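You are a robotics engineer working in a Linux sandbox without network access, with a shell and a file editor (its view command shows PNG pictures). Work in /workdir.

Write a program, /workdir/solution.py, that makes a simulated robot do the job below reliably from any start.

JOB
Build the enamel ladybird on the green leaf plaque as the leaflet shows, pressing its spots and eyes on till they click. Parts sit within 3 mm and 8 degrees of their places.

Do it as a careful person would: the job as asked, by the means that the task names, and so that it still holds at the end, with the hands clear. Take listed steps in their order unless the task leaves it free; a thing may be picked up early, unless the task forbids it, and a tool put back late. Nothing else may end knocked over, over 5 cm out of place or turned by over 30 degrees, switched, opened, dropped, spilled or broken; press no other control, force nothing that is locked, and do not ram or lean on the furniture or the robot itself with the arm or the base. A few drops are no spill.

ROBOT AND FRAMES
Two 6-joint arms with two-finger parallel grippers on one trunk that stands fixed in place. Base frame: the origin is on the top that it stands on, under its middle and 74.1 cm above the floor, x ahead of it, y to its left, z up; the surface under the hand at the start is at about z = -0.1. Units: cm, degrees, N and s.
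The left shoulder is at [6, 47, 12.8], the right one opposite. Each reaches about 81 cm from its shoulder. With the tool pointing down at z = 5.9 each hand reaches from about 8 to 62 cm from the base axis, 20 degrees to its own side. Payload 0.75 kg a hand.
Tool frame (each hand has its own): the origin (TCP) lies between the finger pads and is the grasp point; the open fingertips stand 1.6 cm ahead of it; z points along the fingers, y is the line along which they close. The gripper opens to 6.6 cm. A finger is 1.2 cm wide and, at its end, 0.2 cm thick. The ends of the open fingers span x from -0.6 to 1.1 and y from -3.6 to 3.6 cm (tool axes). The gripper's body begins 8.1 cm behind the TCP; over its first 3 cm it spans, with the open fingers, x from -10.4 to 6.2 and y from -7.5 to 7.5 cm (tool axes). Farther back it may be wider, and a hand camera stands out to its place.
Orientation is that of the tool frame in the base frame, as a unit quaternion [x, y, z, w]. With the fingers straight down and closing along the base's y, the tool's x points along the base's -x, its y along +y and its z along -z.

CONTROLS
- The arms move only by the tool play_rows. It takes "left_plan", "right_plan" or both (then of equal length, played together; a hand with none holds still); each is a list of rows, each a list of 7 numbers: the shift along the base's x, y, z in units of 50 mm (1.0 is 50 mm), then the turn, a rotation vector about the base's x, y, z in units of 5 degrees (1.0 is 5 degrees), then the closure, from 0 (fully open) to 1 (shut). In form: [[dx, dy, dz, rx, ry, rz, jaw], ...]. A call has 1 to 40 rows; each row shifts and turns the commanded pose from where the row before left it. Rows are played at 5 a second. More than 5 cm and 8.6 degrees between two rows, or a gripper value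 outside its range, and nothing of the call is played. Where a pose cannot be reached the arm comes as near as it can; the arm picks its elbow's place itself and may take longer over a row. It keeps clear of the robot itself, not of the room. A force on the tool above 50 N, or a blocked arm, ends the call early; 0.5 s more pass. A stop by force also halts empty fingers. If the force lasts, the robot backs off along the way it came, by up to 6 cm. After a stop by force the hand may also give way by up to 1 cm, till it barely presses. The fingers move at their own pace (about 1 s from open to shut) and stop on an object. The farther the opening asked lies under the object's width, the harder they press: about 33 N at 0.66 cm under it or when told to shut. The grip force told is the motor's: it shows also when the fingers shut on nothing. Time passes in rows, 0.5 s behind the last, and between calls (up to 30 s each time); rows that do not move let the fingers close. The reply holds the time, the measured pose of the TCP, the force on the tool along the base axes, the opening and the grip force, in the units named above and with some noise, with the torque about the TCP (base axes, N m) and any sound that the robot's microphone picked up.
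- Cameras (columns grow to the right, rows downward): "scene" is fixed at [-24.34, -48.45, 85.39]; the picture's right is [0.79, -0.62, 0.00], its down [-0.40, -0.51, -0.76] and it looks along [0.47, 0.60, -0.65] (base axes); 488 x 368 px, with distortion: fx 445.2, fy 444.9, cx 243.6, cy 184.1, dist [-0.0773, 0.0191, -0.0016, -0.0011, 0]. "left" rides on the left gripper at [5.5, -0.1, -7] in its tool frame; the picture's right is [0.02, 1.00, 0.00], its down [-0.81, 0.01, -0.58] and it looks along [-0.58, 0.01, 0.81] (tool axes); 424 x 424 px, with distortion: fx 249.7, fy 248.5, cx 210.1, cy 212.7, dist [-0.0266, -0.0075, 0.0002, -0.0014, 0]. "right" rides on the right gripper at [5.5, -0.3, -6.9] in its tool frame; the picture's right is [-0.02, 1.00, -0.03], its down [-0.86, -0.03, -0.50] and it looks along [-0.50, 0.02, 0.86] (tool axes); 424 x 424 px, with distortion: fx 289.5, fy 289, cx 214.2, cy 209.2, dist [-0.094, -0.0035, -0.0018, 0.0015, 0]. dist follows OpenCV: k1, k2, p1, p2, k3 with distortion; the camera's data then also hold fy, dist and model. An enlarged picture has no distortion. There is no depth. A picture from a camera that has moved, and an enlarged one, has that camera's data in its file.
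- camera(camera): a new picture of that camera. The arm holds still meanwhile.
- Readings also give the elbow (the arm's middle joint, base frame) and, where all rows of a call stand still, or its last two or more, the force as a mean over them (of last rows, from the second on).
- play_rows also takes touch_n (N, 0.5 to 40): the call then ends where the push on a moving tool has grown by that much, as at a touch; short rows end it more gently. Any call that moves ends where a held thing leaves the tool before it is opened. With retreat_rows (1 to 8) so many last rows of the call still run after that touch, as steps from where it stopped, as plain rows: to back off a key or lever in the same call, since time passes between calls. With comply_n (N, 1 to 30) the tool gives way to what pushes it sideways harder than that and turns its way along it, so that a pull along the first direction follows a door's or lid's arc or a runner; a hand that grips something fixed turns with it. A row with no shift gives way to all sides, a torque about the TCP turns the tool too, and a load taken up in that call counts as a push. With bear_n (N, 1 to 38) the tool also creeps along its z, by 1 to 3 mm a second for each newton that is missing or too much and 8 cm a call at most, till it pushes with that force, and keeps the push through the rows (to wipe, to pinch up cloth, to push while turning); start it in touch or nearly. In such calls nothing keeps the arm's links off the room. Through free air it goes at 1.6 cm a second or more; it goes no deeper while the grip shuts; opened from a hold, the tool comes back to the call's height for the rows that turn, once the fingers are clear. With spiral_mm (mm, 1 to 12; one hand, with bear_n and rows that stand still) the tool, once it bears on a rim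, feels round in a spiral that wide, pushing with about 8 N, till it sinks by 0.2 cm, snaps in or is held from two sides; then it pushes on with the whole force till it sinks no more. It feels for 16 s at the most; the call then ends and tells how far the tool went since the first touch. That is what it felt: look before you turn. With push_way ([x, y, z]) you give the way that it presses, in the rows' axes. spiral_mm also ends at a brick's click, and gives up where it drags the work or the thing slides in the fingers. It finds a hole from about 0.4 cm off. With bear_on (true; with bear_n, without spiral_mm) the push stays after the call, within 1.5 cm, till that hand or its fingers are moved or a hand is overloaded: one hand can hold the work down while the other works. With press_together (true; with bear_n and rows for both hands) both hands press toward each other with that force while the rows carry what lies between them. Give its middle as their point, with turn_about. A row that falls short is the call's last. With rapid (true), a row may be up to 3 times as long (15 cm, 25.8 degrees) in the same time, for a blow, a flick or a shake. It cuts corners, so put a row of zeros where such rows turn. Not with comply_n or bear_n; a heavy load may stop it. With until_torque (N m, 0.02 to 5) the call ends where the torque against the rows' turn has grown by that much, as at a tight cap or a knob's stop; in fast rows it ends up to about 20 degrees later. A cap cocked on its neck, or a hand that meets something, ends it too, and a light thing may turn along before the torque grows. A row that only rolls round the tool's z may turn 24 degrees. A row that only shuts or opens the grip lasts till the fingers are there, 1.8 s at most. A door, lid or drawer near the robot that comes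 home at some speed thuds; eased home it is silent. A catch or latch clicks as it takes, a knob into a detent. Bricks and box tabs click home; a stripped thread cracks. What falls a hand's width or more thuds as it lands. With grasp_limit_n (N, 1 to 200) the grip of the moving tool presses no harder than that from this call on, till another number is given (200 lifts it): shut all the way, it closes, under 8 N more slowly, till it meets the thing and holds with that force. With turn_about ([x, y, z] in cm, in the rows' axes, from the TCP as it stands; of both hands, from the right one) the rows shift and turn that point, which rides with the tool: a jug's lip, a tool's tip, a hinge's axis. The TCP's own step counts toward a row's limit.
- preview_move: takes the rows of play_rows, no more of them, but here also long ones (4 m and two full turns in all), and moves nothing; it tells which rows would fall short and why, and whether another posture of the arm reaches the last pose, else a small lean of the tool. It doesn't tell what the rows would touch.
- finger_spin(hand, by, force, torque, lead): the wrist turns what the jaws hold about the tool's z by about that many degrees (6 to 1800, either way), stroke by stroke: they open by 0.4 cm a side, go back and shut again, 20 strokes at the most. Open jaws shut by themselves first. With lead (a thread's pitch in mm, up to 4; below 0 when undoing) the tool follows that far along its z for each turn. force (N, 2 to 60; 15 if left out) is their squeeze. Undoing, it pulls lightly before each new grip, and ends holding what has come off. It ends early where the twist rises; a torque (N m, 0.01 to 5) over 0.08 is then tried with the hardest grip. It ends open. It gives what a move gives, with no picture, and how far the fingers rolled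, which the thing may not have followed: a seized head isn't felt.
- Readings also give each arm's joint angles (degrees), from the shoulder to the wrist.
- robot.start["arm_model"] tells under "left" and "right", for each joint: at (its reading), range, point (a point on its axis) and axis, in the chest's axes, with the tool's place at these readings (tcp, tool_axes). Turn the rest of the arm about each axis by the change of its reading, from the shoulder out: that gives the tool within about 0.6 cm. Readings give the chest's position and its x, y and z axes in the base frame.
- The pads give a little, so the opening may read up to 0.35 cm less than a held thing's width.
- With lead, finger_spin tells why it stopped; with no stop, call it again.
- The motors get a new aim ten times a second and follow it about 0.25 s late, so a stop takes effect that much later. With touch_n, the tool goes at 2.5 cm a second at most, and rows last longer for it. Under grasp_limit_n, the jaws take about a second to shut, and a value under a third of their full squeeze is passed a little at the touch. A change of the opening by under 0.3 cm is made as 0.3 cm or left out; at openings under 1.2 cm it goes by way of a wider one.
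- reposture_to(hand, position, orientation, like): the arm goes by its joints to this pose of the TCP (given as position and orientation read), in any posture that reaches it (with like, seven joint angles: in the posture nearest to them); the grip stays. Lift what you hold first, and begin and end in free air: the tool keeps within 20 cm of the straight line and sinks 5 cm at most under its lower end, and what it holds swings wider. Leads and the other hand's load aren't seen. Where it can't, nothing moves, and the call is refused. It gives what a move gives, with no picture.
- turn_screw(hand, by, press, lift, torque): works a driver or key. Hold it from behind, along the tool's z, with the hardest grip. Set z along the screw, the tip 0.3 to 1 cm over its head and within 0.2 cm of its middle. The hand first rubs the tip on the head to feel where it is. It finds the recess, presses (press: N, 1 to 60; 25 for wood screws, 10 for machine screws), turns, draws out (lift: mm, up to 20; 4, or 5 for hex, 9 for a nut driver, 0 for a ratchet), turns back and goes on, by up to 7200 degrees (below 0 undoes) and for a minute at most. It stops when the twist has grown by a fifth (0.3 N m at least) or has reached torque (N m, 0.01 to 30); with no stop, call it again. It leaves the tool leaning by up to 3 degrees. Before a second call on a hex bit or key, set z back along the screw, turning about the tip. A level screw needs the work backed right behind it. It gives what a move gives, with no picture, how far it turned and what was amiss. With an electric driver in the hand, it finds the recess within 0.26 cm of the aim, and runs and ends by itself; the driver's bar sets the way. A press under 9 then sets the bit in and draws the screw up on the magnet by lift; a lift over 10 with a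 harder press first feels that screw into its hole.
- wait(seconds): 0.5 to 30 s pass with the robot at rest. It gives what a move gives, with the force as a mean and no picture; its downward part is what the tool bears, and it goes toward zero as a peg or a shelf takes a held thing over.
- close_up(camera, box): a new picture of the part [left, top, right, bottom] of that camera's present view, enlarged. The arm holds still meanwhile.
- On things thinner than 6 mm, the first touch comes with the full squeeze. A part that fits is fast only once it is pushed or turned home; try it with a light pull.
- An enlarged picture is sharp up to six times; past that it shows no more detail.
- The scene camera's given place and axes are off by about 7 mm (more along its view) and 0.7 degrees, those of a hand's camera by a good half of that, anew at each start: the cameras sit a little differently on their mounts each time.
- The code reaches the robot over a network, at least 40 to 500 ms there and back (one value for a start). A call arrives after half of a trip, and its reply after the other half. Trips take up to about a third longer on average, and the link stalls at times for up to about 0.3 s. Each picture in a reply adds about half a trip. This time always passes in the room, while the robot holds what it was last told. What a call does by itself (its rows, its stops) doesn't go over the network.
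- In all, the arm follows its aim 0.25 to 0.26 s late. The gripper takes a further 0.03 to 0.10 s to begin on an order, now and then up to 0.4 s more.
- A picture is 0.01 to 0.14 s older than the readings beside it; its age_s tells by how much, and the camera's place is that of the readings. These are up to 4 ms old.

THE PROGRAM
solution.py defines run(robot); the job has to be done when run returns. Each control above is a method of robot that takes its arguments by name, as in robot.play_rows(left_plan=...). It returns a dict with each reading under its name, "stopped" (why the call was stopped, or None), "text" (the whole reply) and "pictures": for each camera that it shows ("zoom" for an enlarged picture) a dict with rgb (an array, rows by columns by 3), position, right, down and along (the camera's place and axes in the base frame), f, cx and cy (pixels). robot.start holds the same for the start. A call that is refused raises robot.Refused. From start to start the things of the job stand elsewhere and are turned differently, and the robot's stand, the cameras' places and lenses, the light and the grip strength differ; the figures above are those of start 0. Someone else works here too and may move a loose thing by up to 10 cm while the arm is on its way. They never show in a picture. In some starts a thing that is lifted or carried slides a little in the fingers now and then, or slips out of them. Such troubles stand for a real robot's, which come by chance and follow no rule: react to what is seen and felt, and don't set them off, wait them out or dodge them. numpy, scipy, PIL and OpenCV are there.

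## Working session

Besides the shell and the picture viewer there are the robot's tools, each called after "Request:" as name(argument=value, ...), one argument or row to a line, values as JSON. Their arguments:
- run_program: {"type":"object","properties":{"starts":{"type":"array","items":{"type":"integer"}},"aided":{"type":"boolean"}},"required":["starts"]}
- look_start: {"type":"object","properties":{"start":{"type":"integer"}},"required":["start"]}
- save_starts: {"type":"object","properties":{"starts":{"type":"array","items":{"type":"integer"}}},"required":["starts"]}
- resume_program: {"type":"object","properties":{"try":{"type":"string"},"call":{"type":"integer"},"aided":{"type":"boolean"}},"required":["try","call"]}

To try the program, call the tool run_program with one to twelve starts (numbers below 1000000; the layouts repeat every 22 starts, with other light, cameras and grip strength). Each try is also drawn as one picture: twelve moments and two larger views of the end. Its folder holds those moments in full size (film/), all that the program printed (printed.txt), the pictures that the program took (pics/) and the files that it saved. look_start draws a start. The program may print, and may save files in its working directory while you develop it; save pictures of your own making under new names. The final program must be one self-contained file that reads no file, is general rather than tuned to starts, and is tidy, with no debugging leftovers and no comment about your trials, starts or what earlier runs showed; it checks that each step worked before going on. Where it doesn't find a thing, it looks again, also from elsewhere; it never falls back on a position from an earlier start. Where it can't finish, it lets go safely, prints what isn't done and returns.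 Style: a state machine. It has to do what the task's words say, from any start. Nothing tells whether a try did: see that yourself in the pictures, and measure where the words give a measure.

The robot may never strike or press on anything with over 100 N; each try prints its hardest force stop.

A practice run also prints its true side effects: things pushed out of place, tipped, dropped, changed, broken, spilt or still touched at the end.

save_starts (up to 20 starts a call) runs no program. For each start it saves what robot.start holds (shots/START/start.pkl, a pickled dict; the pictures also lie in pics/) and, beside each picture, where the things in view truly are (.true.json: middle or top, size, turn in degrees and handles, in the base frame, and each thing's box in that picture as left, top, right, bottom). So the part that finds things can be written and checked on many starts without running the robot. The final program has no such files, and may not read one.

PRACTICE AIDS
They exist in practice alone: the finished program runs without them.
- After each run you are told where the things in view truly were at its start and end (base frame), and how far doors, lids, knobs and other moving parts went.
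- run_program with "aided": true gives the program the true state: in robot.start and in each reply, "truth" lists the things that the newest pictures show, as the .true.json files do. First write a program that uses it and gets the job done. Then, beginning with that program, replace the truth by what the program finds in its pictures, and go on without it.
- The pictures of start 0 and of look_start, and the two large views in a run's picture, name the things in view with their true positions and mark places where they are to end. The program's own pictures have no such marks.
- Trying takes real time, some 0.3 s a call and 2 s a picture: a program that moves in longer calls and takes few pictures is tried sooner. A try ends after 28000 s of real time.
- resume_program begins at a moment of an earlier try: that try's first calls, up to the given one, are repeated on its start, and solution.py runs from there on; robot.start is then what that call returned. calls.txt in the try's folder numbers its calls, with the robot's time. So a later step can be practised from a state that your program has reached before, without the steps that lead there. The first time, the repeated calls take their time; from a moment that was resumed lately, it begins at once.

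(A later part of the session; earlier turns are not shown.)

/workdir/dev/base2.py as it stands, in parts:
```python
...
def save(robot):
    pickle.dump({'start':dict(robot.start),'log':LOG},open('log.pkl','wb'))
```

View /workdir/runs/027_start153/film.png

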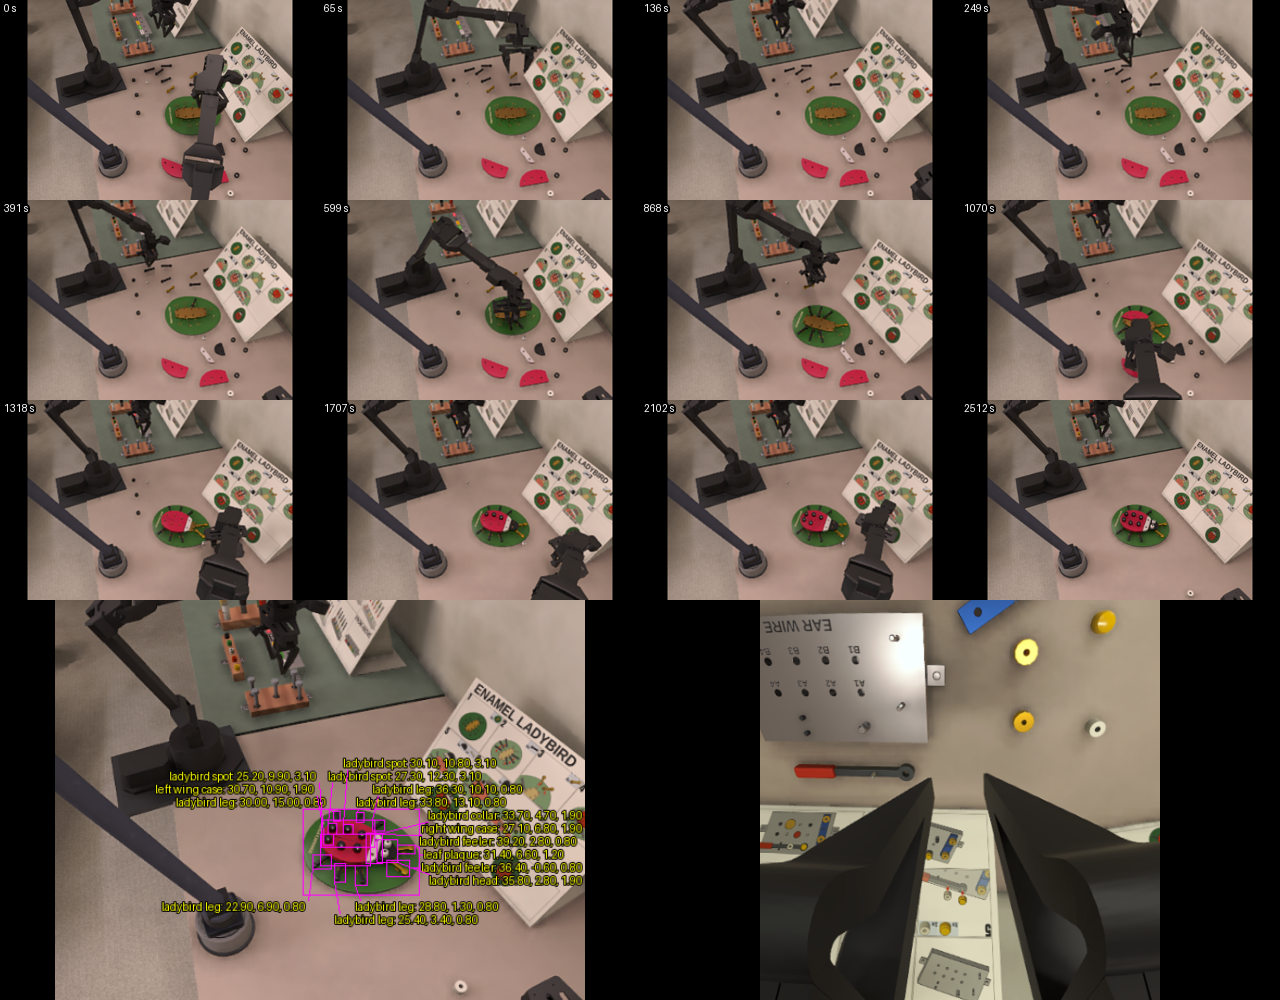

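```bash
cd /workdir && grep -E "^   (left|right|[0-9] )" runs/027_start153/trace.txt | cut -c1-520 | sed -n '1,8p;18,40p'; awk '/^\[140[0-9]\]/{p=1} /^\[143[0-9]\]/{p=0} p' runs/027_start153/trace.txt | cut -c1-170 | head -12
```

```text
   2 ['collar 34,-11 0.92', 'eye 27,36 0.90', 'eye 37,-3 0.94', 'feeler 51,32 0.84', 'feeler 36,27 0.86', 'head 40,-10 0.88', 'left wing case 31,-19 0.97', 'leg 36,41 0.83', 'leg 41,44 0.76', 'leg 32,45 0.76', 'leg 37,34 0.74', 'leg 48,26 0.77', 'leg 60,33 0.76', 'right wing case 19,-11 0.92', 'spot 21,41 0.90', 'spot 20,30 0.94', 'spot 17,20 0.92', 'spot 48,-9 0.90', 'spot 49,-15 0.88', 'spot 40,-22 0.76']
   left [35.94 41.15 -0.13] yaw 24 grip 0 tilt 0 at [1.63 0.   0.32] skew 0 open 2.1 None
   left [31.73 44.65 -0.17] yaw 1 grip 0 tilt 0 at [1.63 0.   0.32] skew 0 open 2.1 None
   left [36.61 34.18 -0.15] yaw 7 grip 0 tilt 0 at [1.63 0.   0.32] skew 0 open 2.1 None
   left [48.48 25.52 -0.13] yaw -17 grip 0 tilt 12 at [1.68 0.   0.37] skew 0 open 2.1 None
   left [41.23 44.02 -0.16] yaw -20 grip 180 tilt 0 at [1.63 0.   0.32] skew 0 open 2.1 None
   left [60.42 33.11 -0.13] yaw -16 grip -0 tilt 36 at [1.95 0.   0.48] skew -25 open 2.1 [13.76 12.14]
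   left [13.76 11.98 -0.12] yaw -30 grip 0 tilt 0 at [1.63 0.   0.32] skew 0 open 2.1 None
   right [ 39.7  -10.12  -0.13] yaw -107 grip 90 tilt 0 at [5.85 0.   0.38] skew 0 open 5.0 [16.  0.]
   left [15.75 -0.49 -0.07] yaw 30 grip 90 tilt 0 at [5.85 0.   0.38] skew 0 open 5.0 None
   left [16.58 19.78  0.05] yaw 0 grip 0 tilt 0 at [0.   0.   0.29] skew 0 open 3.3 None
   left [19.51 30.35  0.04] yaw -60 grip -60 tilt 0 at [0.   0.   0.29] skew 0 open 3.3 None
   left [21.5  40.57  0.03] yaw -60 grip -60 tilt 0 at [0.   0.   0.29] skew 0 open 3.3 None
   right [ 40.13 -22.14   0.04] yaw 0 grip 0 tilt 0 at [0.   0.   0.29] skew 0 open 3.3 [16.  0.]
   left [16.15  0.18  0.07] yaw 0 grip 0 tilt 0 at [0.   0.   0.29] skew 0 open 3.3 None
   right [ 49.38 -14.64   0.01] yaw -120 grip -120 tilt 12 at [0.03 0.05 0.34] skew 0 open 3.3 [15.95  0.  ]
   2 ['eye 27,36 0.90', 'eye 37,-3 0.94', 'spot 48,-9 0.90', 'spot 48,-15 0.87']
   right [ 47.51 -15.02   0.04] yaw 150 grip 150 tilt 12 at [ 0.05 -0.03  0.34] skew 0 open 3.3 [15.95 -0.  ]
   left [15.62 -0.2   0.07] yaw -30 grip 120 tilt 0 at [0.   0.   0.29] skew 0 open 3.3 None
   right [47.54 -8.71  0.02] yaw 30 grip 30 tilt 12 at [0.05 0.03 0.34] skew 0 open 3.3 [16.05 -0.03]
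   2 ['eye 27,36 0.90', 'eye 37,-3 0.94', 'eye 36,-5 0.86', 'spot 46,-9 0.88']
   right [46.03 -9.19  0.04] yaw 30 grip 30 tilt 12 at [0.05 0.03 0.34] skew 0 open 3.3 [16.05 -0.03]
   left [16.08 -0.32  0.07] yaw -30 grip 30 tilt 0 at [0.   0.   0.29] skew 0 open 3.3 None
   2 ['eye 36,-5 0.86', 'eye 27,36 0.90']
   left [27.22 36.28  0.01] yaw 0 grip 0 tilt 0 at [0.   0.   0.29] skew 0 open 2.9 None
   right [35.72 -5.43  0.01] yaw 90 grip 90 tilt 0 at [0.   0.   0.29] skew 0 open 2.9 [16. -0.]
   left [16.2  -0.29  0.01] yaw -30 grip 60 tilt 0 at [0.   0.   0.29] skew 0 open 2.9 None
[1401] 1953s check (16, 'spot')
  #1404 _sight_plaque sup 0.81/778 x [-0.   -0.01  0.02 -0.04]
  #1405 check sup 0.87/224 x [ 0.01 -0.   -0.03 -0.07  0.06 -0.75]
[1404] 1955s tick_off (16, 'spot')
[1404] 1955s choose (17, 'spot')
   right [47.54 -8.71  0.02] yaw 30 grip 30 tilt 12 at [0.05 0.03 0.34] skew 0 open 3.3 [16.05 -0.03]
[1404] 1955s pick (17, 'spot')
  #1409 _sight_loose sup 0.24/180 x [-1.05 -0.29 -0.  ]
[1408] 1963s relocate (17, 'spot')
  #1416 scan sup 0.88/126 x [-0.09 -0.06 -0.03]
  #1418 scan sup 0.86/88 x [ 0.04 -0.06 -0.  ]
   2 ['eye 27,36 0.90', 'eye 37,-3 0.94', 'eye 36,-5 0.86', 'spot 46,-9 0.88']
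```

```bash
cd /workdir; ls runs/027_start153 runs/027_start153/film; cat src/*.py | awk 'length>120'; cat src/*.py | wc -l
```

```text
runs/027_start153:
calls.txt
film
film.png
log.pkl
ov
pics
printed.txt
solution.py
trace.txt

runs/027_start153/film:
00_0s.png
01_65s.png
02_136s.png
03_249s.png
04_391s.png
05_599s.png
06_868s.png
07_1070s.png
08_1318s.png
09_1707s.png
10_2102s.png
11_2512s.png
        for part in find_parts(picture, kinds, self.size, self.table, point, self.casts[picture.side]) if picture else ():
            if self.on_plaque(part) or clearance(self.fixed, part.middle[None]) < 0 or any(map(part.clashes, self.loose)):
            pads = self.sized(flat(x, y, kind.tip_height, yaw + turn)) @ pose((0, 0, 0.25 + 0.004 * abs(lean)), (0, lean, 0))
            for relay in itertools.chain(itertools.islice(bench.takings(bench.arms, parts, lambda part: level_grips), 4),
            fit = sight(seat.solids, picture, whole.placed, [0.03] * 6, [picture.fingers, (others, whole.placed, -0.02)])
2030
```

```bash
cd /workdir; cat src/80_job.py
```

```text
# ---------------------------------------------------------------- the job

SNAP_TRAVEL = 0.13      # how far a spot or an eye sinks as it clicks
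HARDEST_PRESS = 44


class Job:
    """The state machine: each state is a method that returns the next one."""

    def __init__(self, robot):
        self.robot, self.bench = robot, Bench(robot)
        self.calibration = Calibration(self.bench.arms)
        self.todo = [seat for step in STEPS for seat in step]
        self.tries, self.doubts = collections.Counter(), set()
        self.arm = self.bench.left          # the arm at work, with its part and its grip on that
        self.part = self.grip = None
        self.gripped = self.held = None     # the part's pose in the hand: as it was gripped, and as last seen
        self.taken = self.aside = None      # the hand's poses where it took the part, and where it is to lay it

    def run(self):
        state = self.prepare
        while state:
            try:
                state = state()
            except (Hindered, self.robot.Refused) as trouble:
                print("Trouble:", trouble)
                state = self.after_trouble(state)

    def after_trouble(self, state):
        if state in (self.give_up, self.finish):
            return self.finish if state == self.give_up else self.report
        if self.tried("trouble", 3):
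            return self.give_up
        if self.part is None:
            return state
        return self.slipped if self.arm.holding else self.choose

    @property
    def seat(self):
        return self.todo[0] if self.todo else None

    @property
    def missing(self):
        return [kind for kind in KINDS if self.bench.count(kind) < sum(seat.kind is kind for seat in self.todo)]

    def tried(self, what, most):
        """Counts a try at the present seat, and tells whether there have been too many."""
        self.tries[what, self.seat] += 1
        return self.tries[what, self.seat] > most

    # ---- getting ready

    def prepare(self):
        """Clears the view, and finds each hand's fingers in its own camera."""
        for arm in self.bench.arms:
            self.bench.park(arm)
            pictures = []
            for opening in (3.5, 1.5, FULL_OPENING):
                arm.open_to(opening)
                reach = opening / 2 + 1.3
                pictures.append(arm.look(apply(arm.hand, level(box(-1.5, 1.5, -reach, reach), 1))))
            fit = sight_fingers(pictures, arm.mount)
            if fit.support > 0.45:
                self.calibration.add_fingers(arm, fit)
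        return self.find_plaque

    def find_plaque(self):
        bench, arm = self.bench, self.bench.left
        for x, y, yaw in ((28, 17, 0), (24, 30, -30), (30, 45, 0), (18, 8, -30), (34, 22, -60)):
            bench.travel(arm, flat(x, y, 28, yaw))
            picture = arm.look()
            fit = search_plaque(picture, PLAQUE, bench.table, bench.size)
            if fit:
                self.calibration.begin(picture.camera @ fit.placed)
                self.calibration.add_plaque(arm, picture, fit)
                return self.calibrate
        return self.give_up

    def calibrate(self):
        """Looks at the plaque from many postures, to learn where the hands truly are."""
        bench, calibration, views = self.bench, self.calibration, 0
        for arm, count in ((bench.left, 10), (bench.right, 7)):
            for k, joints in enumerate(varied_postures(arm, calibration.plaque[:3, 3], count)):
                bench.travel(arm, arm.chain.forward(joints))
                placed = calibration.plaque @ scaling(calibration.size)
                picture = arm.look(apply(placed, PLAQUE[0].points), 1.3 if k < 2 else 1.0)
                fit = sight(PLAQUE, picture, inv(picture.camera) @ placed, (3, 3, 3, 4, 4, 4), [picture.fingers],
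                            5 if k < 3 else 2, 0.6)
                fit = sight(PLAQUE, picture, fit.placed, (3, 3, 3, 6, 6, 6), [picture.fingers], 0, 0.2)
                views += 1
                if fit.support > 0.6:
                    calibration.add_plaque(arm, picture, fit)
        if calibration.agreeing < views - 1 and not self.tried("calibrate", 2):
            return self.find_plaque
        bench.table, bench.size, bench.plaque = calibration.table, calibration.size, calibration.plaque
        return self.survey

    def survey(self):
        """Finds the leaflets, to keep clear of them, and then the parts."""
        bench, pictures = self.bench, []
        for arm, ys in ((bench.right, (-8, -18, -30, -42, -52)), (bench.left, (42, 30, 20, 10))):
            for y in ys:
                bench.travel(arm, flat(34 - abs(y - arm.chain.shoulder[1]) / 4, y, 25, 0))
                pictures.append(arm.look())
            bench.casts[arm.side] = np.median([p.rgb[:160:4, ::4] + 10.0 for p in pictures[-4:]], (0, 1, 2))
        bench.fixed += boards(pictures, bench.table)
        for y, x in itertools.product((52, 34, 16, -2, -20), (16, 35, 54)):
            bench.scan(np.array([x, y]), KINDS)
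        return self.search if self.missing else self.choose

    # ---- fetching a part

    def choose(self):
        """Settles which part goes on next, and whether it has to be laid somewhere easier first."""
        if not self.todo:
            return self.finish
        if self.tried("choose", 20) or self.tries["fit", self.seat] > 6:
            return self.give_up
        bench, seat = self.bench, self.seat
        wanted = sum(other.kind is seat.kind for other in self.todo)
        parts = sorted((part for part in bench.loose if part.kind is seat.kind), key=lambda part: -part.score)
        parts = [part for part in parts if bench.on_plaque(part)] or parts[:wanted]
        grips = bench.grips(seat) or bench.grips(seat, (34, -34))
        if not grips:
            return self.follow_plaque
        way, self.aside = next(bench.takings([bench.left], parts, lambda part: grips), None), None
        if way is None or way[0] > 1.5 * grips[0].dislike + (9 if self.tries["relay", seat] else 1.2):
            level_grips = [Grip(grip.pose, grip.width, 0) for grip in grips]
            for relay in itertools.chain(itertools.islice(bench.takings(bench.arms, parts, lambda part: level_grips), 4),
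                                         itertools.islice(bench.takings(bench.arms, parts, bench.rough_grips), 12)):
                self.aside = bench.free_place(*relay[1:], grips)
                if self.aside is not None:
                    way = relay
                    break
        if way is None:
            return self.search
        _, self.arm, self.part, self.grip = way
        return self.pick

    def search(self):
        """Looks the table over again, from other places, for the parts that are missing."""
        if self.tried("search", 3):
            return self.give_up
        bench, kinds = self.bench, self.missing or [self.seat.kind]
        shift = (-9, 0, 6)[self.tries["search", self.seat] - 1]
        bench.loose = [part for part in bench.loose if self.missing or part.kind not in kinds]
        for y, x in itertools.product((-2, 16, 34, 52, -20), (35, 16, 54)):
            if self.missing:
                bench.scan(np.array([x, y]) + shift, kinds, (-8, shift))
        return self.choose

    def _sight_loose(self, slack):
        """Looks at the part from where the hand is; tells how far off it lay, infinite if it is gone."""
        part, arm = self.part, self.arm
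        picture = arm.look(apply(part.placed, part.kind.points), 1.2 + (0.8 + 2 * slack) / np.ptp(part.kind.rim))
        fit = fit_part(part.kind, part.size, [picture], part.pose, self.bench.things(part), slack=slack, blur=0.15)
        if fit.support < 0.5:
            return np.inf
        before, part.pose = part.middle, fit.pose
        return norm(part.middle - before)

    def _spans(self):
        """Whether the fingers stand as far apart as the part is wide."""
        return self.arm.holding and -0.5 < self.arm.opening - self.grip.width < 0.2

    def pick(self):
        bench, arm, part, grip = self.bench, self.arm, self.part, self.grip
        bench.travel(arm, bench.hover(grip.on(part.pose)))
        arm.open_to(grip.opening)
        off = self._sight_loose(1.0)
        if off > 0.6:
            return self.relocate if off == np.inf else self.choose
        for height in (2.8, 2.0):
            arm.slide(raised(grip.on(part.pose), height), 0.7 if height > 2 else 0.2)
        if self._sight_loose(0.4) > 0.6:
            return self.relocate
        for _ in range(2):
            if arm.hand[2, 3] > grip.on(part.pose)[2, 3] + 0.15:
                arm.lower(np.zeros(3), grip.on(part.pose)[:3, 3], 1.0, 0.12)
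                arm.ease()
        if self._sight_loose(0.3) > 0.4:
            return self.relocate
        self.taken = grip.on(part.pose)
        miss = gap(self.taken, arm.hand)[:3]
        if miss[2] < 0.2:
            arm.open_to(0)
        if not self._spans():
            bench.barred.append(self.taken)
            arm.open_to(grip.opening)
            return self.relocate
        miss[2] = gap(self.taken, arm.hand)[2]
        self.held = self.gripped = pose(-arm.hand[:3, :3].T @ miss * [1, 0, 1]) @ inv(grip.pose)
        bench.loose.remove(part)
        bench.rise(arm)
        if not arm.holding:
            return self.lost
        return self.fit if self.aside is None else self.lay_aside

    def _sight_held(self):
        """Finds how the part sits in the fingers; tells whether it still sits well."""
        arm, part = self.arm, self.part
        if not self._spans():
            return False
        part.pose = arm.hand @ self.held
        picture = arm.look(apply(part.placed, part.kind.points), 1.15 + 1.2 / np.ptp(part.kind.rim))
        pads = self.grip.pose @ pose((0, 0, 0.3))

        def fitted(spread, slack):
            fit = Fit(part.kind.solids, [picture], lambda x: [inv(arm.mount) @ held(x) @ scaling(part.size)],
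                      (*spread, 0.01 if part.kind.round else 0.3), [[picture.fingers]], slack, 0.06 + slack / 5)
            return fit.support, held(fit.x)

        def held(x):
            return self.gripped @ pads @ pose(x[:3], x[3:]) @ inv(pads)

        support, self.held = fitted((0.3, 0.03, 0.03, 0.3, 0.5), 0.3)
        slid_support, slid = fitted((0.6, 0.05, 0.6, 1, 10), 1.2)
        if slid_support > support + 0.1:
            support, self.held, self.gripped = slid_support, slid, slid
        return support > 0.5 and tilt_of(self.grip.pose @ self.held) < 10

    def relocate(self):
        """The part is not as it was thought to lie: looks round that place."""
        bench, part = self.bench, self.part
        known = bench.count(part.kind)
        bench.loose = [other for other in bench.loose if norm(other.middle - part.middle) > 6]
        bench.rise(self.arm)
        bench.scan(part.middle, KINDS)
        return self.choose if bench.count(part.kind) >= known else self.find_fallen

    def slipped(self):
        """The part has left the fingers, or sits so badly in them that it has to be taken anew."""
        if self.arm.has_lost():
            return self.lost
        self._find_room()
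        return self.lay_aside

    def _find_room(self):
        place = self.bench.free_place(self.arm, self.part, self.grip, self.bench.grips(self.seat))
        self.aside = self.taken if place is None else place

    def lost(self):
        """The part has left the fingers about here."""
        self.part.pose = self.arm.hand @ self.held
        self.bench.rise(self.arm)
        return self.find_fallen

    def find_fallen(self):
        """Looks for the part, lying anyhow, in widening rings round where it was last."""
        bench, kind, middle = self.bench, self.part.kind, self.part.middle[:2]
        for shift, aside in [((0, 0), (0, 0)), ((0, 0), (-9, 9)), *((shift, (0, 0)) for shift in circle(0, 0, 13, 6))]:
            part = bench.find_fallen(middle + shift, kind, aside)
            if part:
                self.part = part
                if bench.misfit(self.seat, part.pose) < 0.3:
                    return self.press_top if kind.round and not self.arm.clicked else self.tick_off
                bench.loose.append(part)
                break
        return self.choose

    def _set_aside(self):
        """Lowers the part at the place aside; tells how far above the table something bore it."""
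        bench, arm = self.bench, self.arm
        bench.travel(arm, bench.hover(self.aside))
        for height in (2.5, 1.5):
            if arm.holding:
                arm.slide(raised(self.aside, height), 0.7 if height > 2 else 0.2)
        points = np.vstack([apply(self.held, bench.size * self.part.kind.points), finger_points(self.grip.parting)])
        return arm.set_down(apply(arm.hand, points)[:, 2].min() - bench.table) if arm.holding else 0

    def lay_aside(self):
        bench, arm, part = self.bench, self.arm, self.part
        height = self._set_aside()
        if not arm.holding:
            return self.lost
        part.pose = arm.hand @ self.held
        if height > 0.6 and not self.tried("clutter", 2):
            bench.clutter = np.vstack([bench.clutter, part.middle[:2]])
            bench.rise(arm)
            return self.slipped
        arm.open_to(self.grip.parting)
        self.tries["relay", self.seat] += 1
        if tilt_of(part.pose) > 12:
            arm.draw_back()
            return self.find_fallen
        bench.rise(arm)
        part.pose, part.score = flat(*part.pose[:2, 3], bench.table, yaw_of(part.pose)), 1.0
        bench.loose.append(part)
        return self.choose

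    # ---- building

    def _sight_plaque(self):
        """Finds the plaque anew around the seat, as the hand's camera now has it."""
        bench, arm, seat = self.bench, self.arm, self.seat
        around = np.vstack([hole + level(circle(0, 0, 3.5, 8), 0) for hole in seat.kind.holes])
        picture = arm.look(apply(bench.placed @ seat.pose, around))
        screens = [picture.fingers]
        if arm.holding:
            screens.append((seat.kind.solids, inv(arm.mount) @ self.held @ scaling(bench.size), 0.08))
        pivot = pose(apply(seat.pose, seat.kind.holes.mean(0)) * bench.size)

        def where(x):
            return raised(bench.plaque, bench.table - bench.plaque[2, 3]) @ pivot @ flat(*x) @ inv(pivot)

        fit = Fit(bench.built, [picture], lambda x: [inv(picture.camera) @ where(x) @ scaling(bench.size)],
                  (0.3, 0.3, 0.04, 0.5), [screens], 0.5, 0.12)
        if fit.support > 0.5:
            bench.plaque = where(fit.x)
        return fit.support > 0.5

    def follow_plaque(self):
        """The plaque is not where it was: looks for it with a free hand's camera."""
        bench = self.bench
        if self.tried("plaque", 4):
            return self.give_up
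        for shift in ((0, 0, 0), (0, 8, 0), (0, -8, 0), (-8, 0, 0), (8, 0, 0)):
            picture = bench.view(bench.plaque[:3, 3] + shift, 42, 24)
            fit = picture and search_plaque(picture, bench.built, bench.table, bench.size)
            if fit:
                found = picture.camera @ fit.placed
                bench.plaque = flat(*found[:2, 3], bench.table, yaw_of(found))
                break
        return self.fit if self.arm.holding else self.choose

    def fit(self):
        """Brings the part's holes over their pins and lowers it on them."""
        bench, arm, seat, kind = self.bench, self.arm, self.seat, self.seat.kind
        strain, where = bench.fitting(seat, self.grip)
        if strain == np.inf:
            return self.slipped
        pin, holes = seat.pin * bench.size, kind.holes.mean(0) * bench.size
        bench.travel(arm, bench.hover(bench.plaque @ where @ self.grip.pose))
        for heights in ((1.6, 0.9, 0.75, 0.6), ()):
            if not self._sight_held():
                return self.slipped
            if not self._sight_plaque():
                return self.follow_plaque
            for height in heights:
                target = raised(bench.plaque @ where @ inv(self.held), pin + height)
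                if height > 0.8 or abs(gap(arm.hand, target)[3:]).max() > 0.6:
                    arm.slide(target, 0.5 if height > 1 else 0.15)
        things = [solid.at(bench.placed) for solid in bench.built]
        tips = apply(bench.plaque @ where @ inv(self.held), finger_points(self.grip.width))
        short = SNAP_TRAVEL * kind.round
        while clearance(things, tips + [0, 0, short]) < 0.03 and short < pin / 2:
            short += 0.03
        point, goal = apply(self.held, holes), apply(bench.plaque @ where, holes) + [0, 0, short]
        arm.clicked = False
        for angle in (2, 3.5, 0):
            height = short + arm.lower(point, goal, pin - short)
            binds = angle and not kind.round and short + 0.18 < height < pin - 0.25
            if binds:
                arm.wiggle(point, angle if len(kind.holes) == 1 else angle / 2)
            arm.ease()
            if not binds:
                break
        if height > pin - 0.25 or not arm.holding:
            bench.rise(arm)
            return self.fit if arm.holding and not self.tried("fit", 1) else self.slipped
        return self.press if kind.round else self.release

    def _press_on(self, travel):
        """Bears down harder and harder till there is a click, or the hand has sunk that far."""
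        arm, z = self.arm, self.arm.hand[2, 3]
        for force in range(8, HARDEST_PRESS + 1, 4):
            if arm.clicked or z - arm.hand[2, 3] > travel or norm(arm.force) > 44 or not arm.push(force):
                break
        arm.push(0)
        return arm.clicked

    def press(self):
        """Presses a spot or an eye on with the fingers that hold it."""
        self._press_on(0.4)
        return self.release

    def press_top(self):
        """Presses it again with the tips of the shut fingers, which cannot slide past it."""
        bench, arm, seat = self.bench, self.arm, self.seat
        if self.tried("press", 3):
            self.doubts.add(f"no click was heard from a {seat.kind.name}")
            return self.tick_off
        hand = bench.plaque @ bench.fitting(seat, self.grip)[1] @ self.grip.pose
        edge = np.array([-0.4 * np.clip(6 * hand[2, 0], -1, 1), 0, 0])
        top = apply(bench.placed @ seat.pose, (0, 0, seat.kind.height))
        hand = pose(top, hand[:3, :3]) @ pose(-edge)
        bench.travel(arm, bench.hover(hand))
        arm.open_to(0)
        arm.slide(raised(hand, 1.5), 0.3)
        arm.lower(edge, top, 0.6, 0.1)
        arm.ease()
        self._press_on(0.5)
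        bench.rise(arm)
        return self.check

    def release(self):
        self.arm.open_to(self.grip.parting)
        self.bench.rise(self.arm)
        return self.check

    def check(self):
        """Looks whether the part sits in its place."""
        bench, arm, seat = self.bench, self.arm, self.seat
        arm.open_to(FULL_OPENING)
        bench.seated.append(seat)
        self._sight_plaque()
        bench.seated.remove(seat)
        picture = arm.look(apply(bench.placed @ seat.pose, seat.kind.points), 1.4)
        placed = inv(picture.camera) @ bench.placed
        fit = sight(seat.kind.solids, picture, placed @ seat.pose, (0.05, 0.05, 0.5, 3, 3, 3),
                    [picture.fingers, (bench.built, placed, -0.02)], 0.5, 0.2)
        self.part = bench.part_in(seat)
        seen = picture.camera @ fit.placed @ scaling(1 / bench.size)
        sunk = min(apply(inv(self.part.pose) @ seen, seat.kind.middle)[2] - seat.kind.middle[2], 0)
        if fit.support < 0.55 or bench.misfit(seat, raised(seen, -sunk)) > 0.27:
            return self.find_fallen
        return self.press_top if seat.kind.round and not arm.clicked else self.tick_off

    def tick_off(self):
        seat = self.todo.pop(0)
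        self.bench.seated.append(seat)
        return self.choose if in_one_step(seat, self.seat) else self.inspect

    def inspect(self):
        """After each of the leaflet's steps, looks whether the parts that only rest on their pins are still there.

        One of an earlier step is not fitted anew, since others lie over its seat by now.
        """
        bench = self.bench
        picture = bench.view(apply(bench.placed, (0, 0, BODY_TOP)), 32, 12.5)
        whole = picture and sight(bench.built, picture, inv(picture.camera) @ bench.placed,
                                  (1, 1, 1, 1, 1, 2), [picture.fingers], 1.0, 0.3)
        for seat in bench.seated if whole and whole.support > 0.5 else ():
            others = [solid for solid in bench.built if solid not in seat.solids]
            fit = sight(seat.solids, picture, whole.placed, [0.03] * 6, [picture.fingers, (others, whole.placed, -0.02)])
            if fit.count < 30 or fit.support > 0.45 or seat.kind.round:
                continue
            if in_one_step(seat, bench.seated[-1]) and not self.tried("inspect", 2):
                bench.seated.remove(seat)
                self.todo.insert(0, seat)
                self.part = bench.part_in(seat)
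                return self.find_fallen
            self.doubts.add(f"a {seat.kind.name} does not seem to be in its place")
        return self.choose

    # ---- ending

    def give_up(self):
        """Lays down what is still in the fingers."""
        if self.arm.holding:
            self._find_room()
            self._set_aside()
            self.arm.open_to(self.grip.parting)
        return self.finish

    def finish(self):
        for arm in self.bench.arms:
            self.bench.park(arm)
        return self.report

    def report(self):
        for name, count in collections.Counter(seat.kind.name for seat in self.todo).items():
            print(f"Not done: {count} x {name} still to be fitted.")
        for doubt in sorted(self.doubts):
            print(f"Not sure: {doubt}.")


def run(robot):
    Job(robot).run()
```

```bash
cd /workdir; cat src/70_bench.py; cat src/65_boards.py
```

```text
# ---------------------------------------------------------------- the bench and the ways to move on it

CARRY = 7.5         # height of the fingertips over the table between places
ROOMY = 1.4         # how much wider than a part the fingers open to take it
LET_GO = 0.7        # and to let it go


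class Hindered(Exception):
    """An arm cannot get where it has to."""


class Grip:
    """The hand's pose on a part, what the pads span there, and how much that is disliked.

    The fingers may come down askew, and turn the part as they shut.
    """

    def __init__(self, where, width, dislike, spare=ROOMY, skew=0):
        self.pose, self.width, self.dislike, self.skew = where, width, dislike, skew
        self.opening, self.parting = min(width + spare, FULL_OPENING), min(width + LET_GO, FULL_OPENING)

    def on(self, where):
        return moved(where @ self.pose, np.array([0, 0, 0, 0, 0, self.skew]))


class Bench:
    """What is known of the table and the things on it."""

    def __init__(self, robot):
        self.left, self.right = self.arms = [Arm(robot, "left"), Arm(robot, "right")]
        self.table, self.size, self.plaque = 0.0, 1.0, None
        self.loose, self.seated, self.casts = [], [], {}
        self.clutter = np.empty((0, 2))     # where something unknown has borne a part
        self.barred = []                    # poses that a hand did not get down to
        self.fixed = [lathe(0, 0, [(5.8, -2), (5.8, 7)], 12), lathe(0, 0, [(3.5, 0), (3.5, 90)], 12)]
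        for arm in self.arms:
            x, y, _ = arm.chain.shoulder
            self.fixed += [prism(circle(0, 0, 10.8, 8), -2, 1.0).at(flat(x, y, 0, 22.5)),
                           lathe(x, y, [(8, 0), (8, 7), (5.5, 9), (5.5, 17)], 12)]

    @property
    def placed(self):
        """Takes the plaque's own frame into the base frame."""
        return self.plaque @ scaling(self.size)

    @property
    def built(self):
        return PLAQUE + [solid for seat in self.seated for solid in seat.solids]

    def sized(self, t):
        """A pose from the kit's drawings, at this kit's size."""
        return pose(t[:3, 3] * self.size, t[:3, :3])

    def things(self, but=None):
        """All solids on the table, in the base frame."""
        return ([solid.at(self.placed) for solid in self.built] + self.fixed
                + [solid for part in self.loose if part is not but for solid in part.solids])

    def part_in(self, seat):
        """A part as it lies in this seat."""
        return Part(seat.kind, self.plaque @ self.sized(seat.pose), self.size, 1.0)

    def count(self, kind):
        return sum(part.kind is kind for part in self.loose)

    def on_plaque(self, part):
        rim = apply(inv(self.placed) @ part.placed, level(part.kind.rim, 0.5))
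        return PLAQUE[0].distance(level(rim[:, :2], PLAQUE[0].centre[2])).min() < -0.2

    def misfit(self, seat, where):
        """How far a part in this pose is from its seat; eight degrees count as 0.3 cm."""
        kind, off = seat.kind, inv(self.part_in(seat).pose) @ where
        angle = tilt_of(off) / 2 if kind.round else norm(rotvec(off[:3, :3]))
        return max(norm(apply(off, self.size * kind.middle) - self.size * kind.middle), 0.3 * angle / 8)

    def room(self, hand):
        return clearance(self.fixed, apply(hand, np.vstack([GRIPPER, (0, 3.6, 0), (0, -3.6, 0)])))

    def travel(self, arm, target):
        """Takes the hand through free air, drawn in where something is in the way; it stops if it loses a part."""
        for other in self.arms:
            if other is not arm and abs(other.hand[1, 3] - other.chain.shoulder[1]) > 8 \
                    and (abs(target[1, 3] - arm.chain.shoulder[1]) > 8 or target[1, 3] * other.hand[1, 3] > 0):
                self.park(other)
        goal, needed = arm.chain.solve(target), min(3, self.room(arm.hand), self.room(target)) - 0.3
        holding = arm.holding
        for ways in () if goal is None else ((0, 0.35, 0.7, 1), (0.7, 1), (1,)):
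            self.rise(arm)
            options = []
            for drawn_in in ways:
                route = arm.chain.route(arm.joints, goal, drawn_in)
                options.append((min(self.room(arm.chain.forward(joints)) for joints in route), drawn_in, route))
                if options[-1][0] > needed:
                    break
            if arm.swing(max(options)[2]) or (holding and arm.has_lost()):
                return
        raise Hindered(f"the {arm.side} hand does not get to {target[:3, 3].round()}")

    def rise(self, arm):
        if arm.hand[2, 3] < self.table + CARRY - 1:
            arm.lift(self.table + CARRY - arm.hand[2, 3])

    def park(self, arm):
        self.travel(arm, flat(28, 0.95 * arm.chain.shoulder[1], 22, 0))

    def hover(self, hand):
        return raised(hand, self.table + CARRY - hand[2, 3])

    def view(self, point, distance, radius, aside=(0, 0)):
        """A picture of what lies round a point, from above it or one of the places aside; None if out of reach."""
        options = []
        for arm in (arm for arm in self.arms if not arm.holding):
            for yaw, lean in itertools.product(range(-180, 180, 30), (15, 0, -15, -30)):
                hand = viewpoint(arm, point, distance, rot((0, 0, yaw)) @ rot((0, lean, 0)))
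                joints = arm.chain.solve(hand)
                if joints is not None and abs(joints[3]) < 60 and self.room(hand) > 3.5:
                    off = norm((hand @ arm.mount)[:2, 3] - point[:2] - aside).min() / distance
                    options.append((max(off, 0.2) + abs(joints - arm.joints).max() / 900
                                    + abs(arm.chain.stretch(hand) - 42) / 100, len(options), arm, hand))
        if not options:
            return None
        *_, arm, hand = min(options)
        self.travel(arm, hand)
        if arm.jaw:
            arm.open_to(FULL_OPENING)
        return arm.look(level(circle(*point[:2], radius), point[2]), 1.0)

    def scan(self, point, kinds, aside=(0, 0)):
        """Looks at a patch of the table, and notes the parts on it that stand a closer look."""
        picture = self.view(np.append(point[:2], self.table), 36, 13.5, aside)
        for part in find_parts(picture, kinds, self.size, self.table, point, self.casts[picture.side]) if picture else ():
            if self.on_plaque(part) or clearance(self.fixed, part.middle[None]) < 0 or any(map(part.clashes, self.loose)):
                continue
            close = self.view(part.middle, 24, part.kind.radius + 1.5, circle(0, 0, 14, 12))
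            if close:
                fit = fit_either_way(part.kind, self.size, close, part.pose, 0.8)
                part = Part(part.kind, fit.pose, self.size, fit.support)
                if part.score > part.kind.convincing and self.coloured(part, close):
                    self.loose.append(part)

    def coloured(self, part, picture):
        return has_colour(part.kind, picture, inv(picture.camera) @ part.placed, self.casts[picture.side], True)

    def find_fallen(self, point, kind, aside=(0, 0)):
        """Looks round a point for a part not yet noted, which may lie anyhow and on anything."""
        picture = self.view(np.append(point[:2], self.table + 1), 32, 11, aside)
        known = self.loose + [self.part_in(seat) for seat in self.seated if seat.kind is kind]
        for suspect in suspects(picture, kind, self.size, self.table, point,
                                self.casts[picture.side], known)[:4] if picture else ():
            views = [self.view(suspect.middle, 24, kind.radius + 1.8, side) for side in circle(0, 0, 13, 3)]
            views = [view for view in views if view] or [picture]
            part = fit_fallen(suspect, picture.camera[:3, 3], views, self.table, self.things())
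            if part.score > 0.3 + kind.convincing / 2 and any(self.coloured(part, view) for view in views) \
                    and all(norm(part.middle - other.middle) > 0.6 for other in known):
                return part
        return None

    def strain(self, arm, hand, opening, things):
        """How awkward it is to grip or let go in this pose; infinite where it cannot be done."""
        fingers, gripper = apply(hand, finger_points(opening)), apply(hand, GRIPPER)
        stretch = arm.chain.stretch(hand)
        if stretch > FULL_STRETCH or any(norm(gap(hand, other) / [1, 1, 1, 20, 20, 20]) < 1 for other in self.barred):
            return np.inf
        tips = clearance(things, fingers, 0.5)
        body = min(clearance(self.fixed + things, gripper, 3), gripper[:, 2].min() - self.table,
                   clearance(self.fixed, apply(self.hover(hand), GRIPPER), 3)) if tips > 0.1 else 0
        joints = arm.chain.solve(hand) if body > 0.8 else None
        if joints is None or arm.chain.solve(self.hover(hand)) is None:
            return np.inf
        return (0.4 * max(stretch - 52, 0) + 0.15 * max(24 - stretch, 0) + 0.06 * tilt_of(hand)
                + 0.05 * max(35 - joints[4], 0) + 0.2 * max(abs(joints[5]) - 158, 0) + 3 - body + 6 * (0.5 - tips))

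    def fitting(self, seat, grip):
        """The easiest way to bring a part so gripped to its seat: (strain, its pose on the plaque)."""
        things = [solid.at(self.placed) for other in self.seated if other.kind.round for solid in other.solids]
        ways = []
        for turn in range(0, 360, 30 if seat.kind.round else 360):
            where = self.sized(seat.pose) @ flat(0, 0, 0, turn)
            hand = self.plaque @ where @ grip.pose
            ways.append((self.strain(self.left, hand, grip.parting, things)
                         + abs(wrap(yaw_of(hand) + 30)) / 400, where))
        return min(ways, key=lambda way: way[0])

    def grips(self, seat, leans=(0, 12, -12, 24, -24)):
        """The grips with which a part can be brought to this seat, the easiest first."""
        kind, grips = seat.kind, []
        x, y, yaw, width = kind.pinches[0]
        for lean, turn in itertools.product(leans, range(0, 360, 30 if kind.round else 180)):
            pads = self.sized(flat(x, y, kind.tip_height, yaw + turn)) @ pose((0, 0, 0.25 + 0.004 * abs(lean)), (0, lean, 0))
            grip = Grip(pads @ pose((0, 0, -0.25)), width * self.size, 1.0 * (kind.limb and turn > 0))
            if turn == 0 or not kind.round:
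                strain = self.fitting(seat, grip)[0]
            grip.dislike += strain
            grips += [grip] * bool(strain < np.inf)
        return sorted(grips, key=lambda grip: grip.dislike)

    def _pinches(self, part):
        """Where the pads can close on a part, also across its faces: (frame, width, dislike).

        A limb on its side is best held by its ring, where the upper finger can tip it over.
        """
        kind = part.kind
        for x, y, yaw, width in kind.pinches:
            middle, off = self.sized(flat(x, y, 0.5, yaw)), norm(kind.middle[:2] - (x, y))
            if kind.round:
                middle = middle @ flat(0, 0, 0, np.degrees(np.arctan2(part.pose[2, 1], part.pose[2, 0])))
            elif yaw == kind.pinches[0][2]:
                yield middle @ pose(turn=(90, 0, 0)), kind.height * self.size, x if kind.limb else off
            for turn in range(0, 180, 15 if kind.round else 180):
                yield middle @ flat(0, 0, 0, turn), width * self.size, off

    def rough_grips(self, part):
        """Grips good enough to fetch a part from an awkward place, whichever way it lies."""
        openings = [(ROOMY, 0), (0.7, 0), (0.3, 0)] + [(ROOMY, 25), (ROOMY, -25)] * part.kind.limb
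        for (middle, width, dislike), half, lean, (spare, skew) in itertools.product(
                self._pinches(part), (0, 180), (0, 18, -18, 36, -36, 44, -44), openings):
            pads = part.pose @ middle @ flat(0, 0, 0, half)
            if abs(pads[2, 1]) > 0.6:
                continue
            lean += np.degrees(np.arctan2(pads[2, 0], pads[2, 2]))
            hand = raised(pads @ pose(turn=(0, lean, 0)) @ pose((0, 0, -0.55)), 0.35)
            low = apply(hand, finger_points(width + spare))[:, 2].min() - self.table
            dislike += 2.8 / spare + abs(skew) / 25 + max(tilt_of(inv(part.pose) @ hand) - 40, 0) / 6
            for lift in np.arange(max(0.2 - low, 0), 0.45, 0.2):
                yield Grip(inv(part.pose) @ raised(hand, lift), width, dislike + 6 * lift, spare, skew)

    def takings(self, arms, parts, grips):
        """The ways to take one of these parts: (strain, arm, part, grip), the easiest first."""
        ways = []
        for part in parts:
            things = [solid for solid in self.things(part) if solid.distance(part.middle[None])[0] < 18]
            ways += [(grip.dislike + self.strain(arm, grip.on(part.pose), grip.opening, things)
                      + 0.5 * (arm is self.right), arm, part, grip) for grip in grips(part) for arm in arms]
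        for strain, arm, part, grip in sorted(ways, key=lambda way: way[0]):
            if strain < np.inf and arm.reaches(grip.on(part.pose), self.hover(grip.on(part.pose))):
                yield strain, arm, part, grip

    def lying(self, part, grip):
        """How a part so gripped is laid on the table: as near upright as the hand can lean."""
        axis = np.cross(grip.pose[:3, 2], (0, 0, 1))
        lowest = np.vstack([self.size * part.kind.points, apply(grip.pose, finger_points(grip.parting))])
        for steepest in (48, 45, 42, 39):
            where = pose(turn=axis / (norm(axis) + 1e-9) * max(tilt_of(grip.pose) - steepest, 0))
            where = where @ pose(-self.size * part.kind.middle)
            where = raised(where, self.table - apply(where, lowest)[:, 2].min())
            if apply(where @ grip.pose, GRIPPER)[:, 2].min() > self.table + 0.9:
                break
        return where

    def free_place(self, arm, part, grip, grips):
        """The hand's pose for laying a part where the left arm can take it with one of the grips; or None."""
        kind, things, lying = part.kind, self.things(part), self.lying(part, grip)
        low = [solid for solid in things if solid.points[:, 2].min() < self.table + 0.5]
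        spots = sorted(itertools.product(np.arange(12, 48, 2.0), np.arange(-8, 44, 2.0)),
                       key=lambda xy: max(abs(norm(xy - each.chain.shoulder[:2]) - 36) for each in (arm, self.left)))
        best, enough = (np.inf, None), 0.3
        for (x, y), turn in itertools.product(spots, (0, -30, 30, -60, 60, -90, 90, -135, 135, 180)):
            yaw = turn - yaw_of(lying @ grip.pose)
            hand = flat(x, y, 0, yaw) @ lying @ grip.pose
            upright = flat(x, y, self.table, 0 if kind.round else yaw) @ pose(-self.size * kind.middle * [1, 1, 0])
            rim = apply(upright @ scaling(self.size), level(kind.rim[::3], 0.6))
            if arm.chain.stretch(hand) > FULL_STRETCH or clearance(low, rim, 2.2) < 2.2 \
                    or (norm(self.clutter[:, None] - rim[:, :2]) < 3).any():
                continue
            strain = self.strain(arm, hand, grip.parting, things) / 2
            if strain < best[0]:
                strain += min((self.strain(self.left, other.on(upright), other.opening, []) + other.dislike
                               - grips[0].dislike for other in grips[:6]), default=0)
                best = min(best, (strain, hand), key=lambda way: way[0])
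            enough += 0.01
            if best[0] < enough:
                break
        return best[1]


def standing_points(pictures, z):
    """Printed marks well above the table, located from pairs of pictures."""
    sift = cv2.SIFT_create(contrastThreshold=0.02)
    marks = []
    for picture in pictures:
        keys, codes = sift.detectAndCompute(cv2.cvtColor(picture.rgb, cv2.COLOR_RGB2GRAY), None)
        if len(keys):
            rays = picture.ray([key.pt for key in keys]) @ picture.camera[:3, :3].T
            marks.append((picture.camera[:3, 3], rays / norm(rays)[:, None], codes))
    points = [np.empty((0, 3))]
    for (eye, rays, codes), (other, other_rays, other_codes) in itertools.combinations(marks, 2):
        pairs = [m for m in cv2.BFMatcher(crossCheck=True).match(codes, other_codes) if m.distance < 220]
        a, b = rays[[m.queryIdx for m in pairs]], other_rays[[m.trainIdx for m in pairs]]
        across = np.cross(a, b)
        sine = norm(across) + 1e-9
        depth = (np.cross(other - eye, b) * across).sum(1) / sine ** 2
        good = (sine > 0.12) & (abs(across @ (other - eye)) < 0.2 * sine) & (depth > 14) & (depth < 70)
        points.append((eye + a * depth[:, None])[good])
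    points = np.vstack(points)
    return points[points[:, 2] > z + 4]


def board_edge(pictures, face, mark, way):
    """How far across a board's face goes: to the strongest step in colour just beyond its last mark."""
    across = mark + way * np.arange(-1.5, 7, 0.2)
    grid = apply(face, np.stack(np.broadcast_arrays(0, across, np.arange(1, 14, 0.5)[:, None]), -1))
    steps = np.zeros(len(across) - 4)
    for picture in pictures:
        pixels = picture.project(apply(inv(picture.camera), grid))
        pixels = pixels[picture.shows(pixels).all(1)]
        if len(pixels) > 4:
            tone = cv2.blur(picture.sample(pixels), (3, 1))
            steps += np.median(norm(tone[:, 4:] - tone[:, :-4]) * (tone[:, 4:] < tone[:, :-4]).any(2), 0)
    return across[2 + steps.argmax()] + 0.5 * way if steps.max() > 10 else mark + 3 * way


def boards(pictures, z):
    """Leaning boards with print on them, such as the leaflet: each as a solid with what is behind it."""
    chance, points, found = np.random.default_rng(0), standing_points(pictures, z), []
    while len(points) > 25:
        best = np.zeros(len(points), bool)
        for a, b, c in points[chance.integers(len(points), size=(600, 3))]:
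            normal = np.cross(b - a, c - a)
            if norm(normal) > 10 and abs(normal[2]) < 0.7 * norm(normal):
                on = (abs((points - a) @ normal) < 0.5 * norm(normal)) & (norm(points - a) < 35)
                best = on if on.sum() > best.sum() else best
        if best.sum() < 25:
            break
        middle = points[best].mean(0)
        normal = np.linalg.svd(points[best] - middle, full_matrices=False)[2][2]
        normal *= np.sign(normal[:2] @ middle[:2])
        face = flat(*middle, np.degrees(np.arctan2(normal[1], normal[0])))
        face[:2, 2] = -normal[:2] * normal[2] / norm(normal[:2]) ** 2       # its z runs up the slope
        face = face @ pose((0, 0, z - middle[2]))
        marks = apply(inv(face), points[abs((points - middle) @ normal) < 0.7])
        across = np.sort(marks[:, 1])
        across = max(np.split(across, np.flatnonzero(np.diff(across) > 10) + 1), key=len)
        sides = board_edge(pictures, face, across[0], -1), board_edge(pictures, face, across[-1], 1)
        top = max(np.percentile(marks[:, 2], 98) + 4, 0.65 * (sides[1] - sides[0]))
        found.append(Solid(apply(face, np.vstack([level(box(0, 2 + (top - height) * norm(face[:2, 2]), *sides), height)
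                                                  for height in (0, top)]))))
        points = points[(found[-1].distance(points) > 3) & ~best]
    return found
```

```bash
cd /workdir; python3 - <<'E'
from PIL import Image
import numpy as np
f='runs/027_start153/film/'
a=Image.open(f+'05_599s.png').convert('RGB'); b=Image.open(f+'06_868s.png').convert('RGB')
print(a.size)
d=np.abs(np.array(a).astype(int)-np.array(b)).clip(0,80)*3
W,H=a.size
m=Image.new('RGB',(W*2,H*2))
m.paste(a,(0,0)); m.paste(b,(W,0)); m.paste(Image.fromarray(d.astype('uint8')),(0,H)); m.paste(Image.open(f+'00_0s.png').convert('RGB'),(W,H))
m.save('view/m.png')
E
cat runs/027_start153/printed.txt | tail -5; grep -n "" runs/027_start153/trace.txt | sed -n 1,5p
```

```text
(640, 400)
455 follow_plaque 5; 1013 press_top 12; 1135 press_top 14; 1255 press_top 15; 1282 relocate 16; 1378 press_top 16; 1408 relocate 17; 1499 press_top 17; 1526 search 18; 2393s real
1:[0] 0s prepare (0, 'leg')
2:[14] 13s find_plaque (0, 'leg')
3:[16] 18s calibrate (0, 'leg')
4:[  1.06  -0.     0.23  -1.51   0.06   1.46  -0.12  -0.24   0.4   -0.01   0.11   0.05   0.11   0.51  -0.32  -1.34   3.     0.01  -0.21  -0.55  -0.68   0.03  -0.32  -0.18  -0.6    0.96  38.51   9.44
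5: -18.86] [11.  2.  5.  1.  4.  4.  5.  1.  3. 13. 21.  5.  3.  3.  4. 10.  4.  2.  5.  4.]
```

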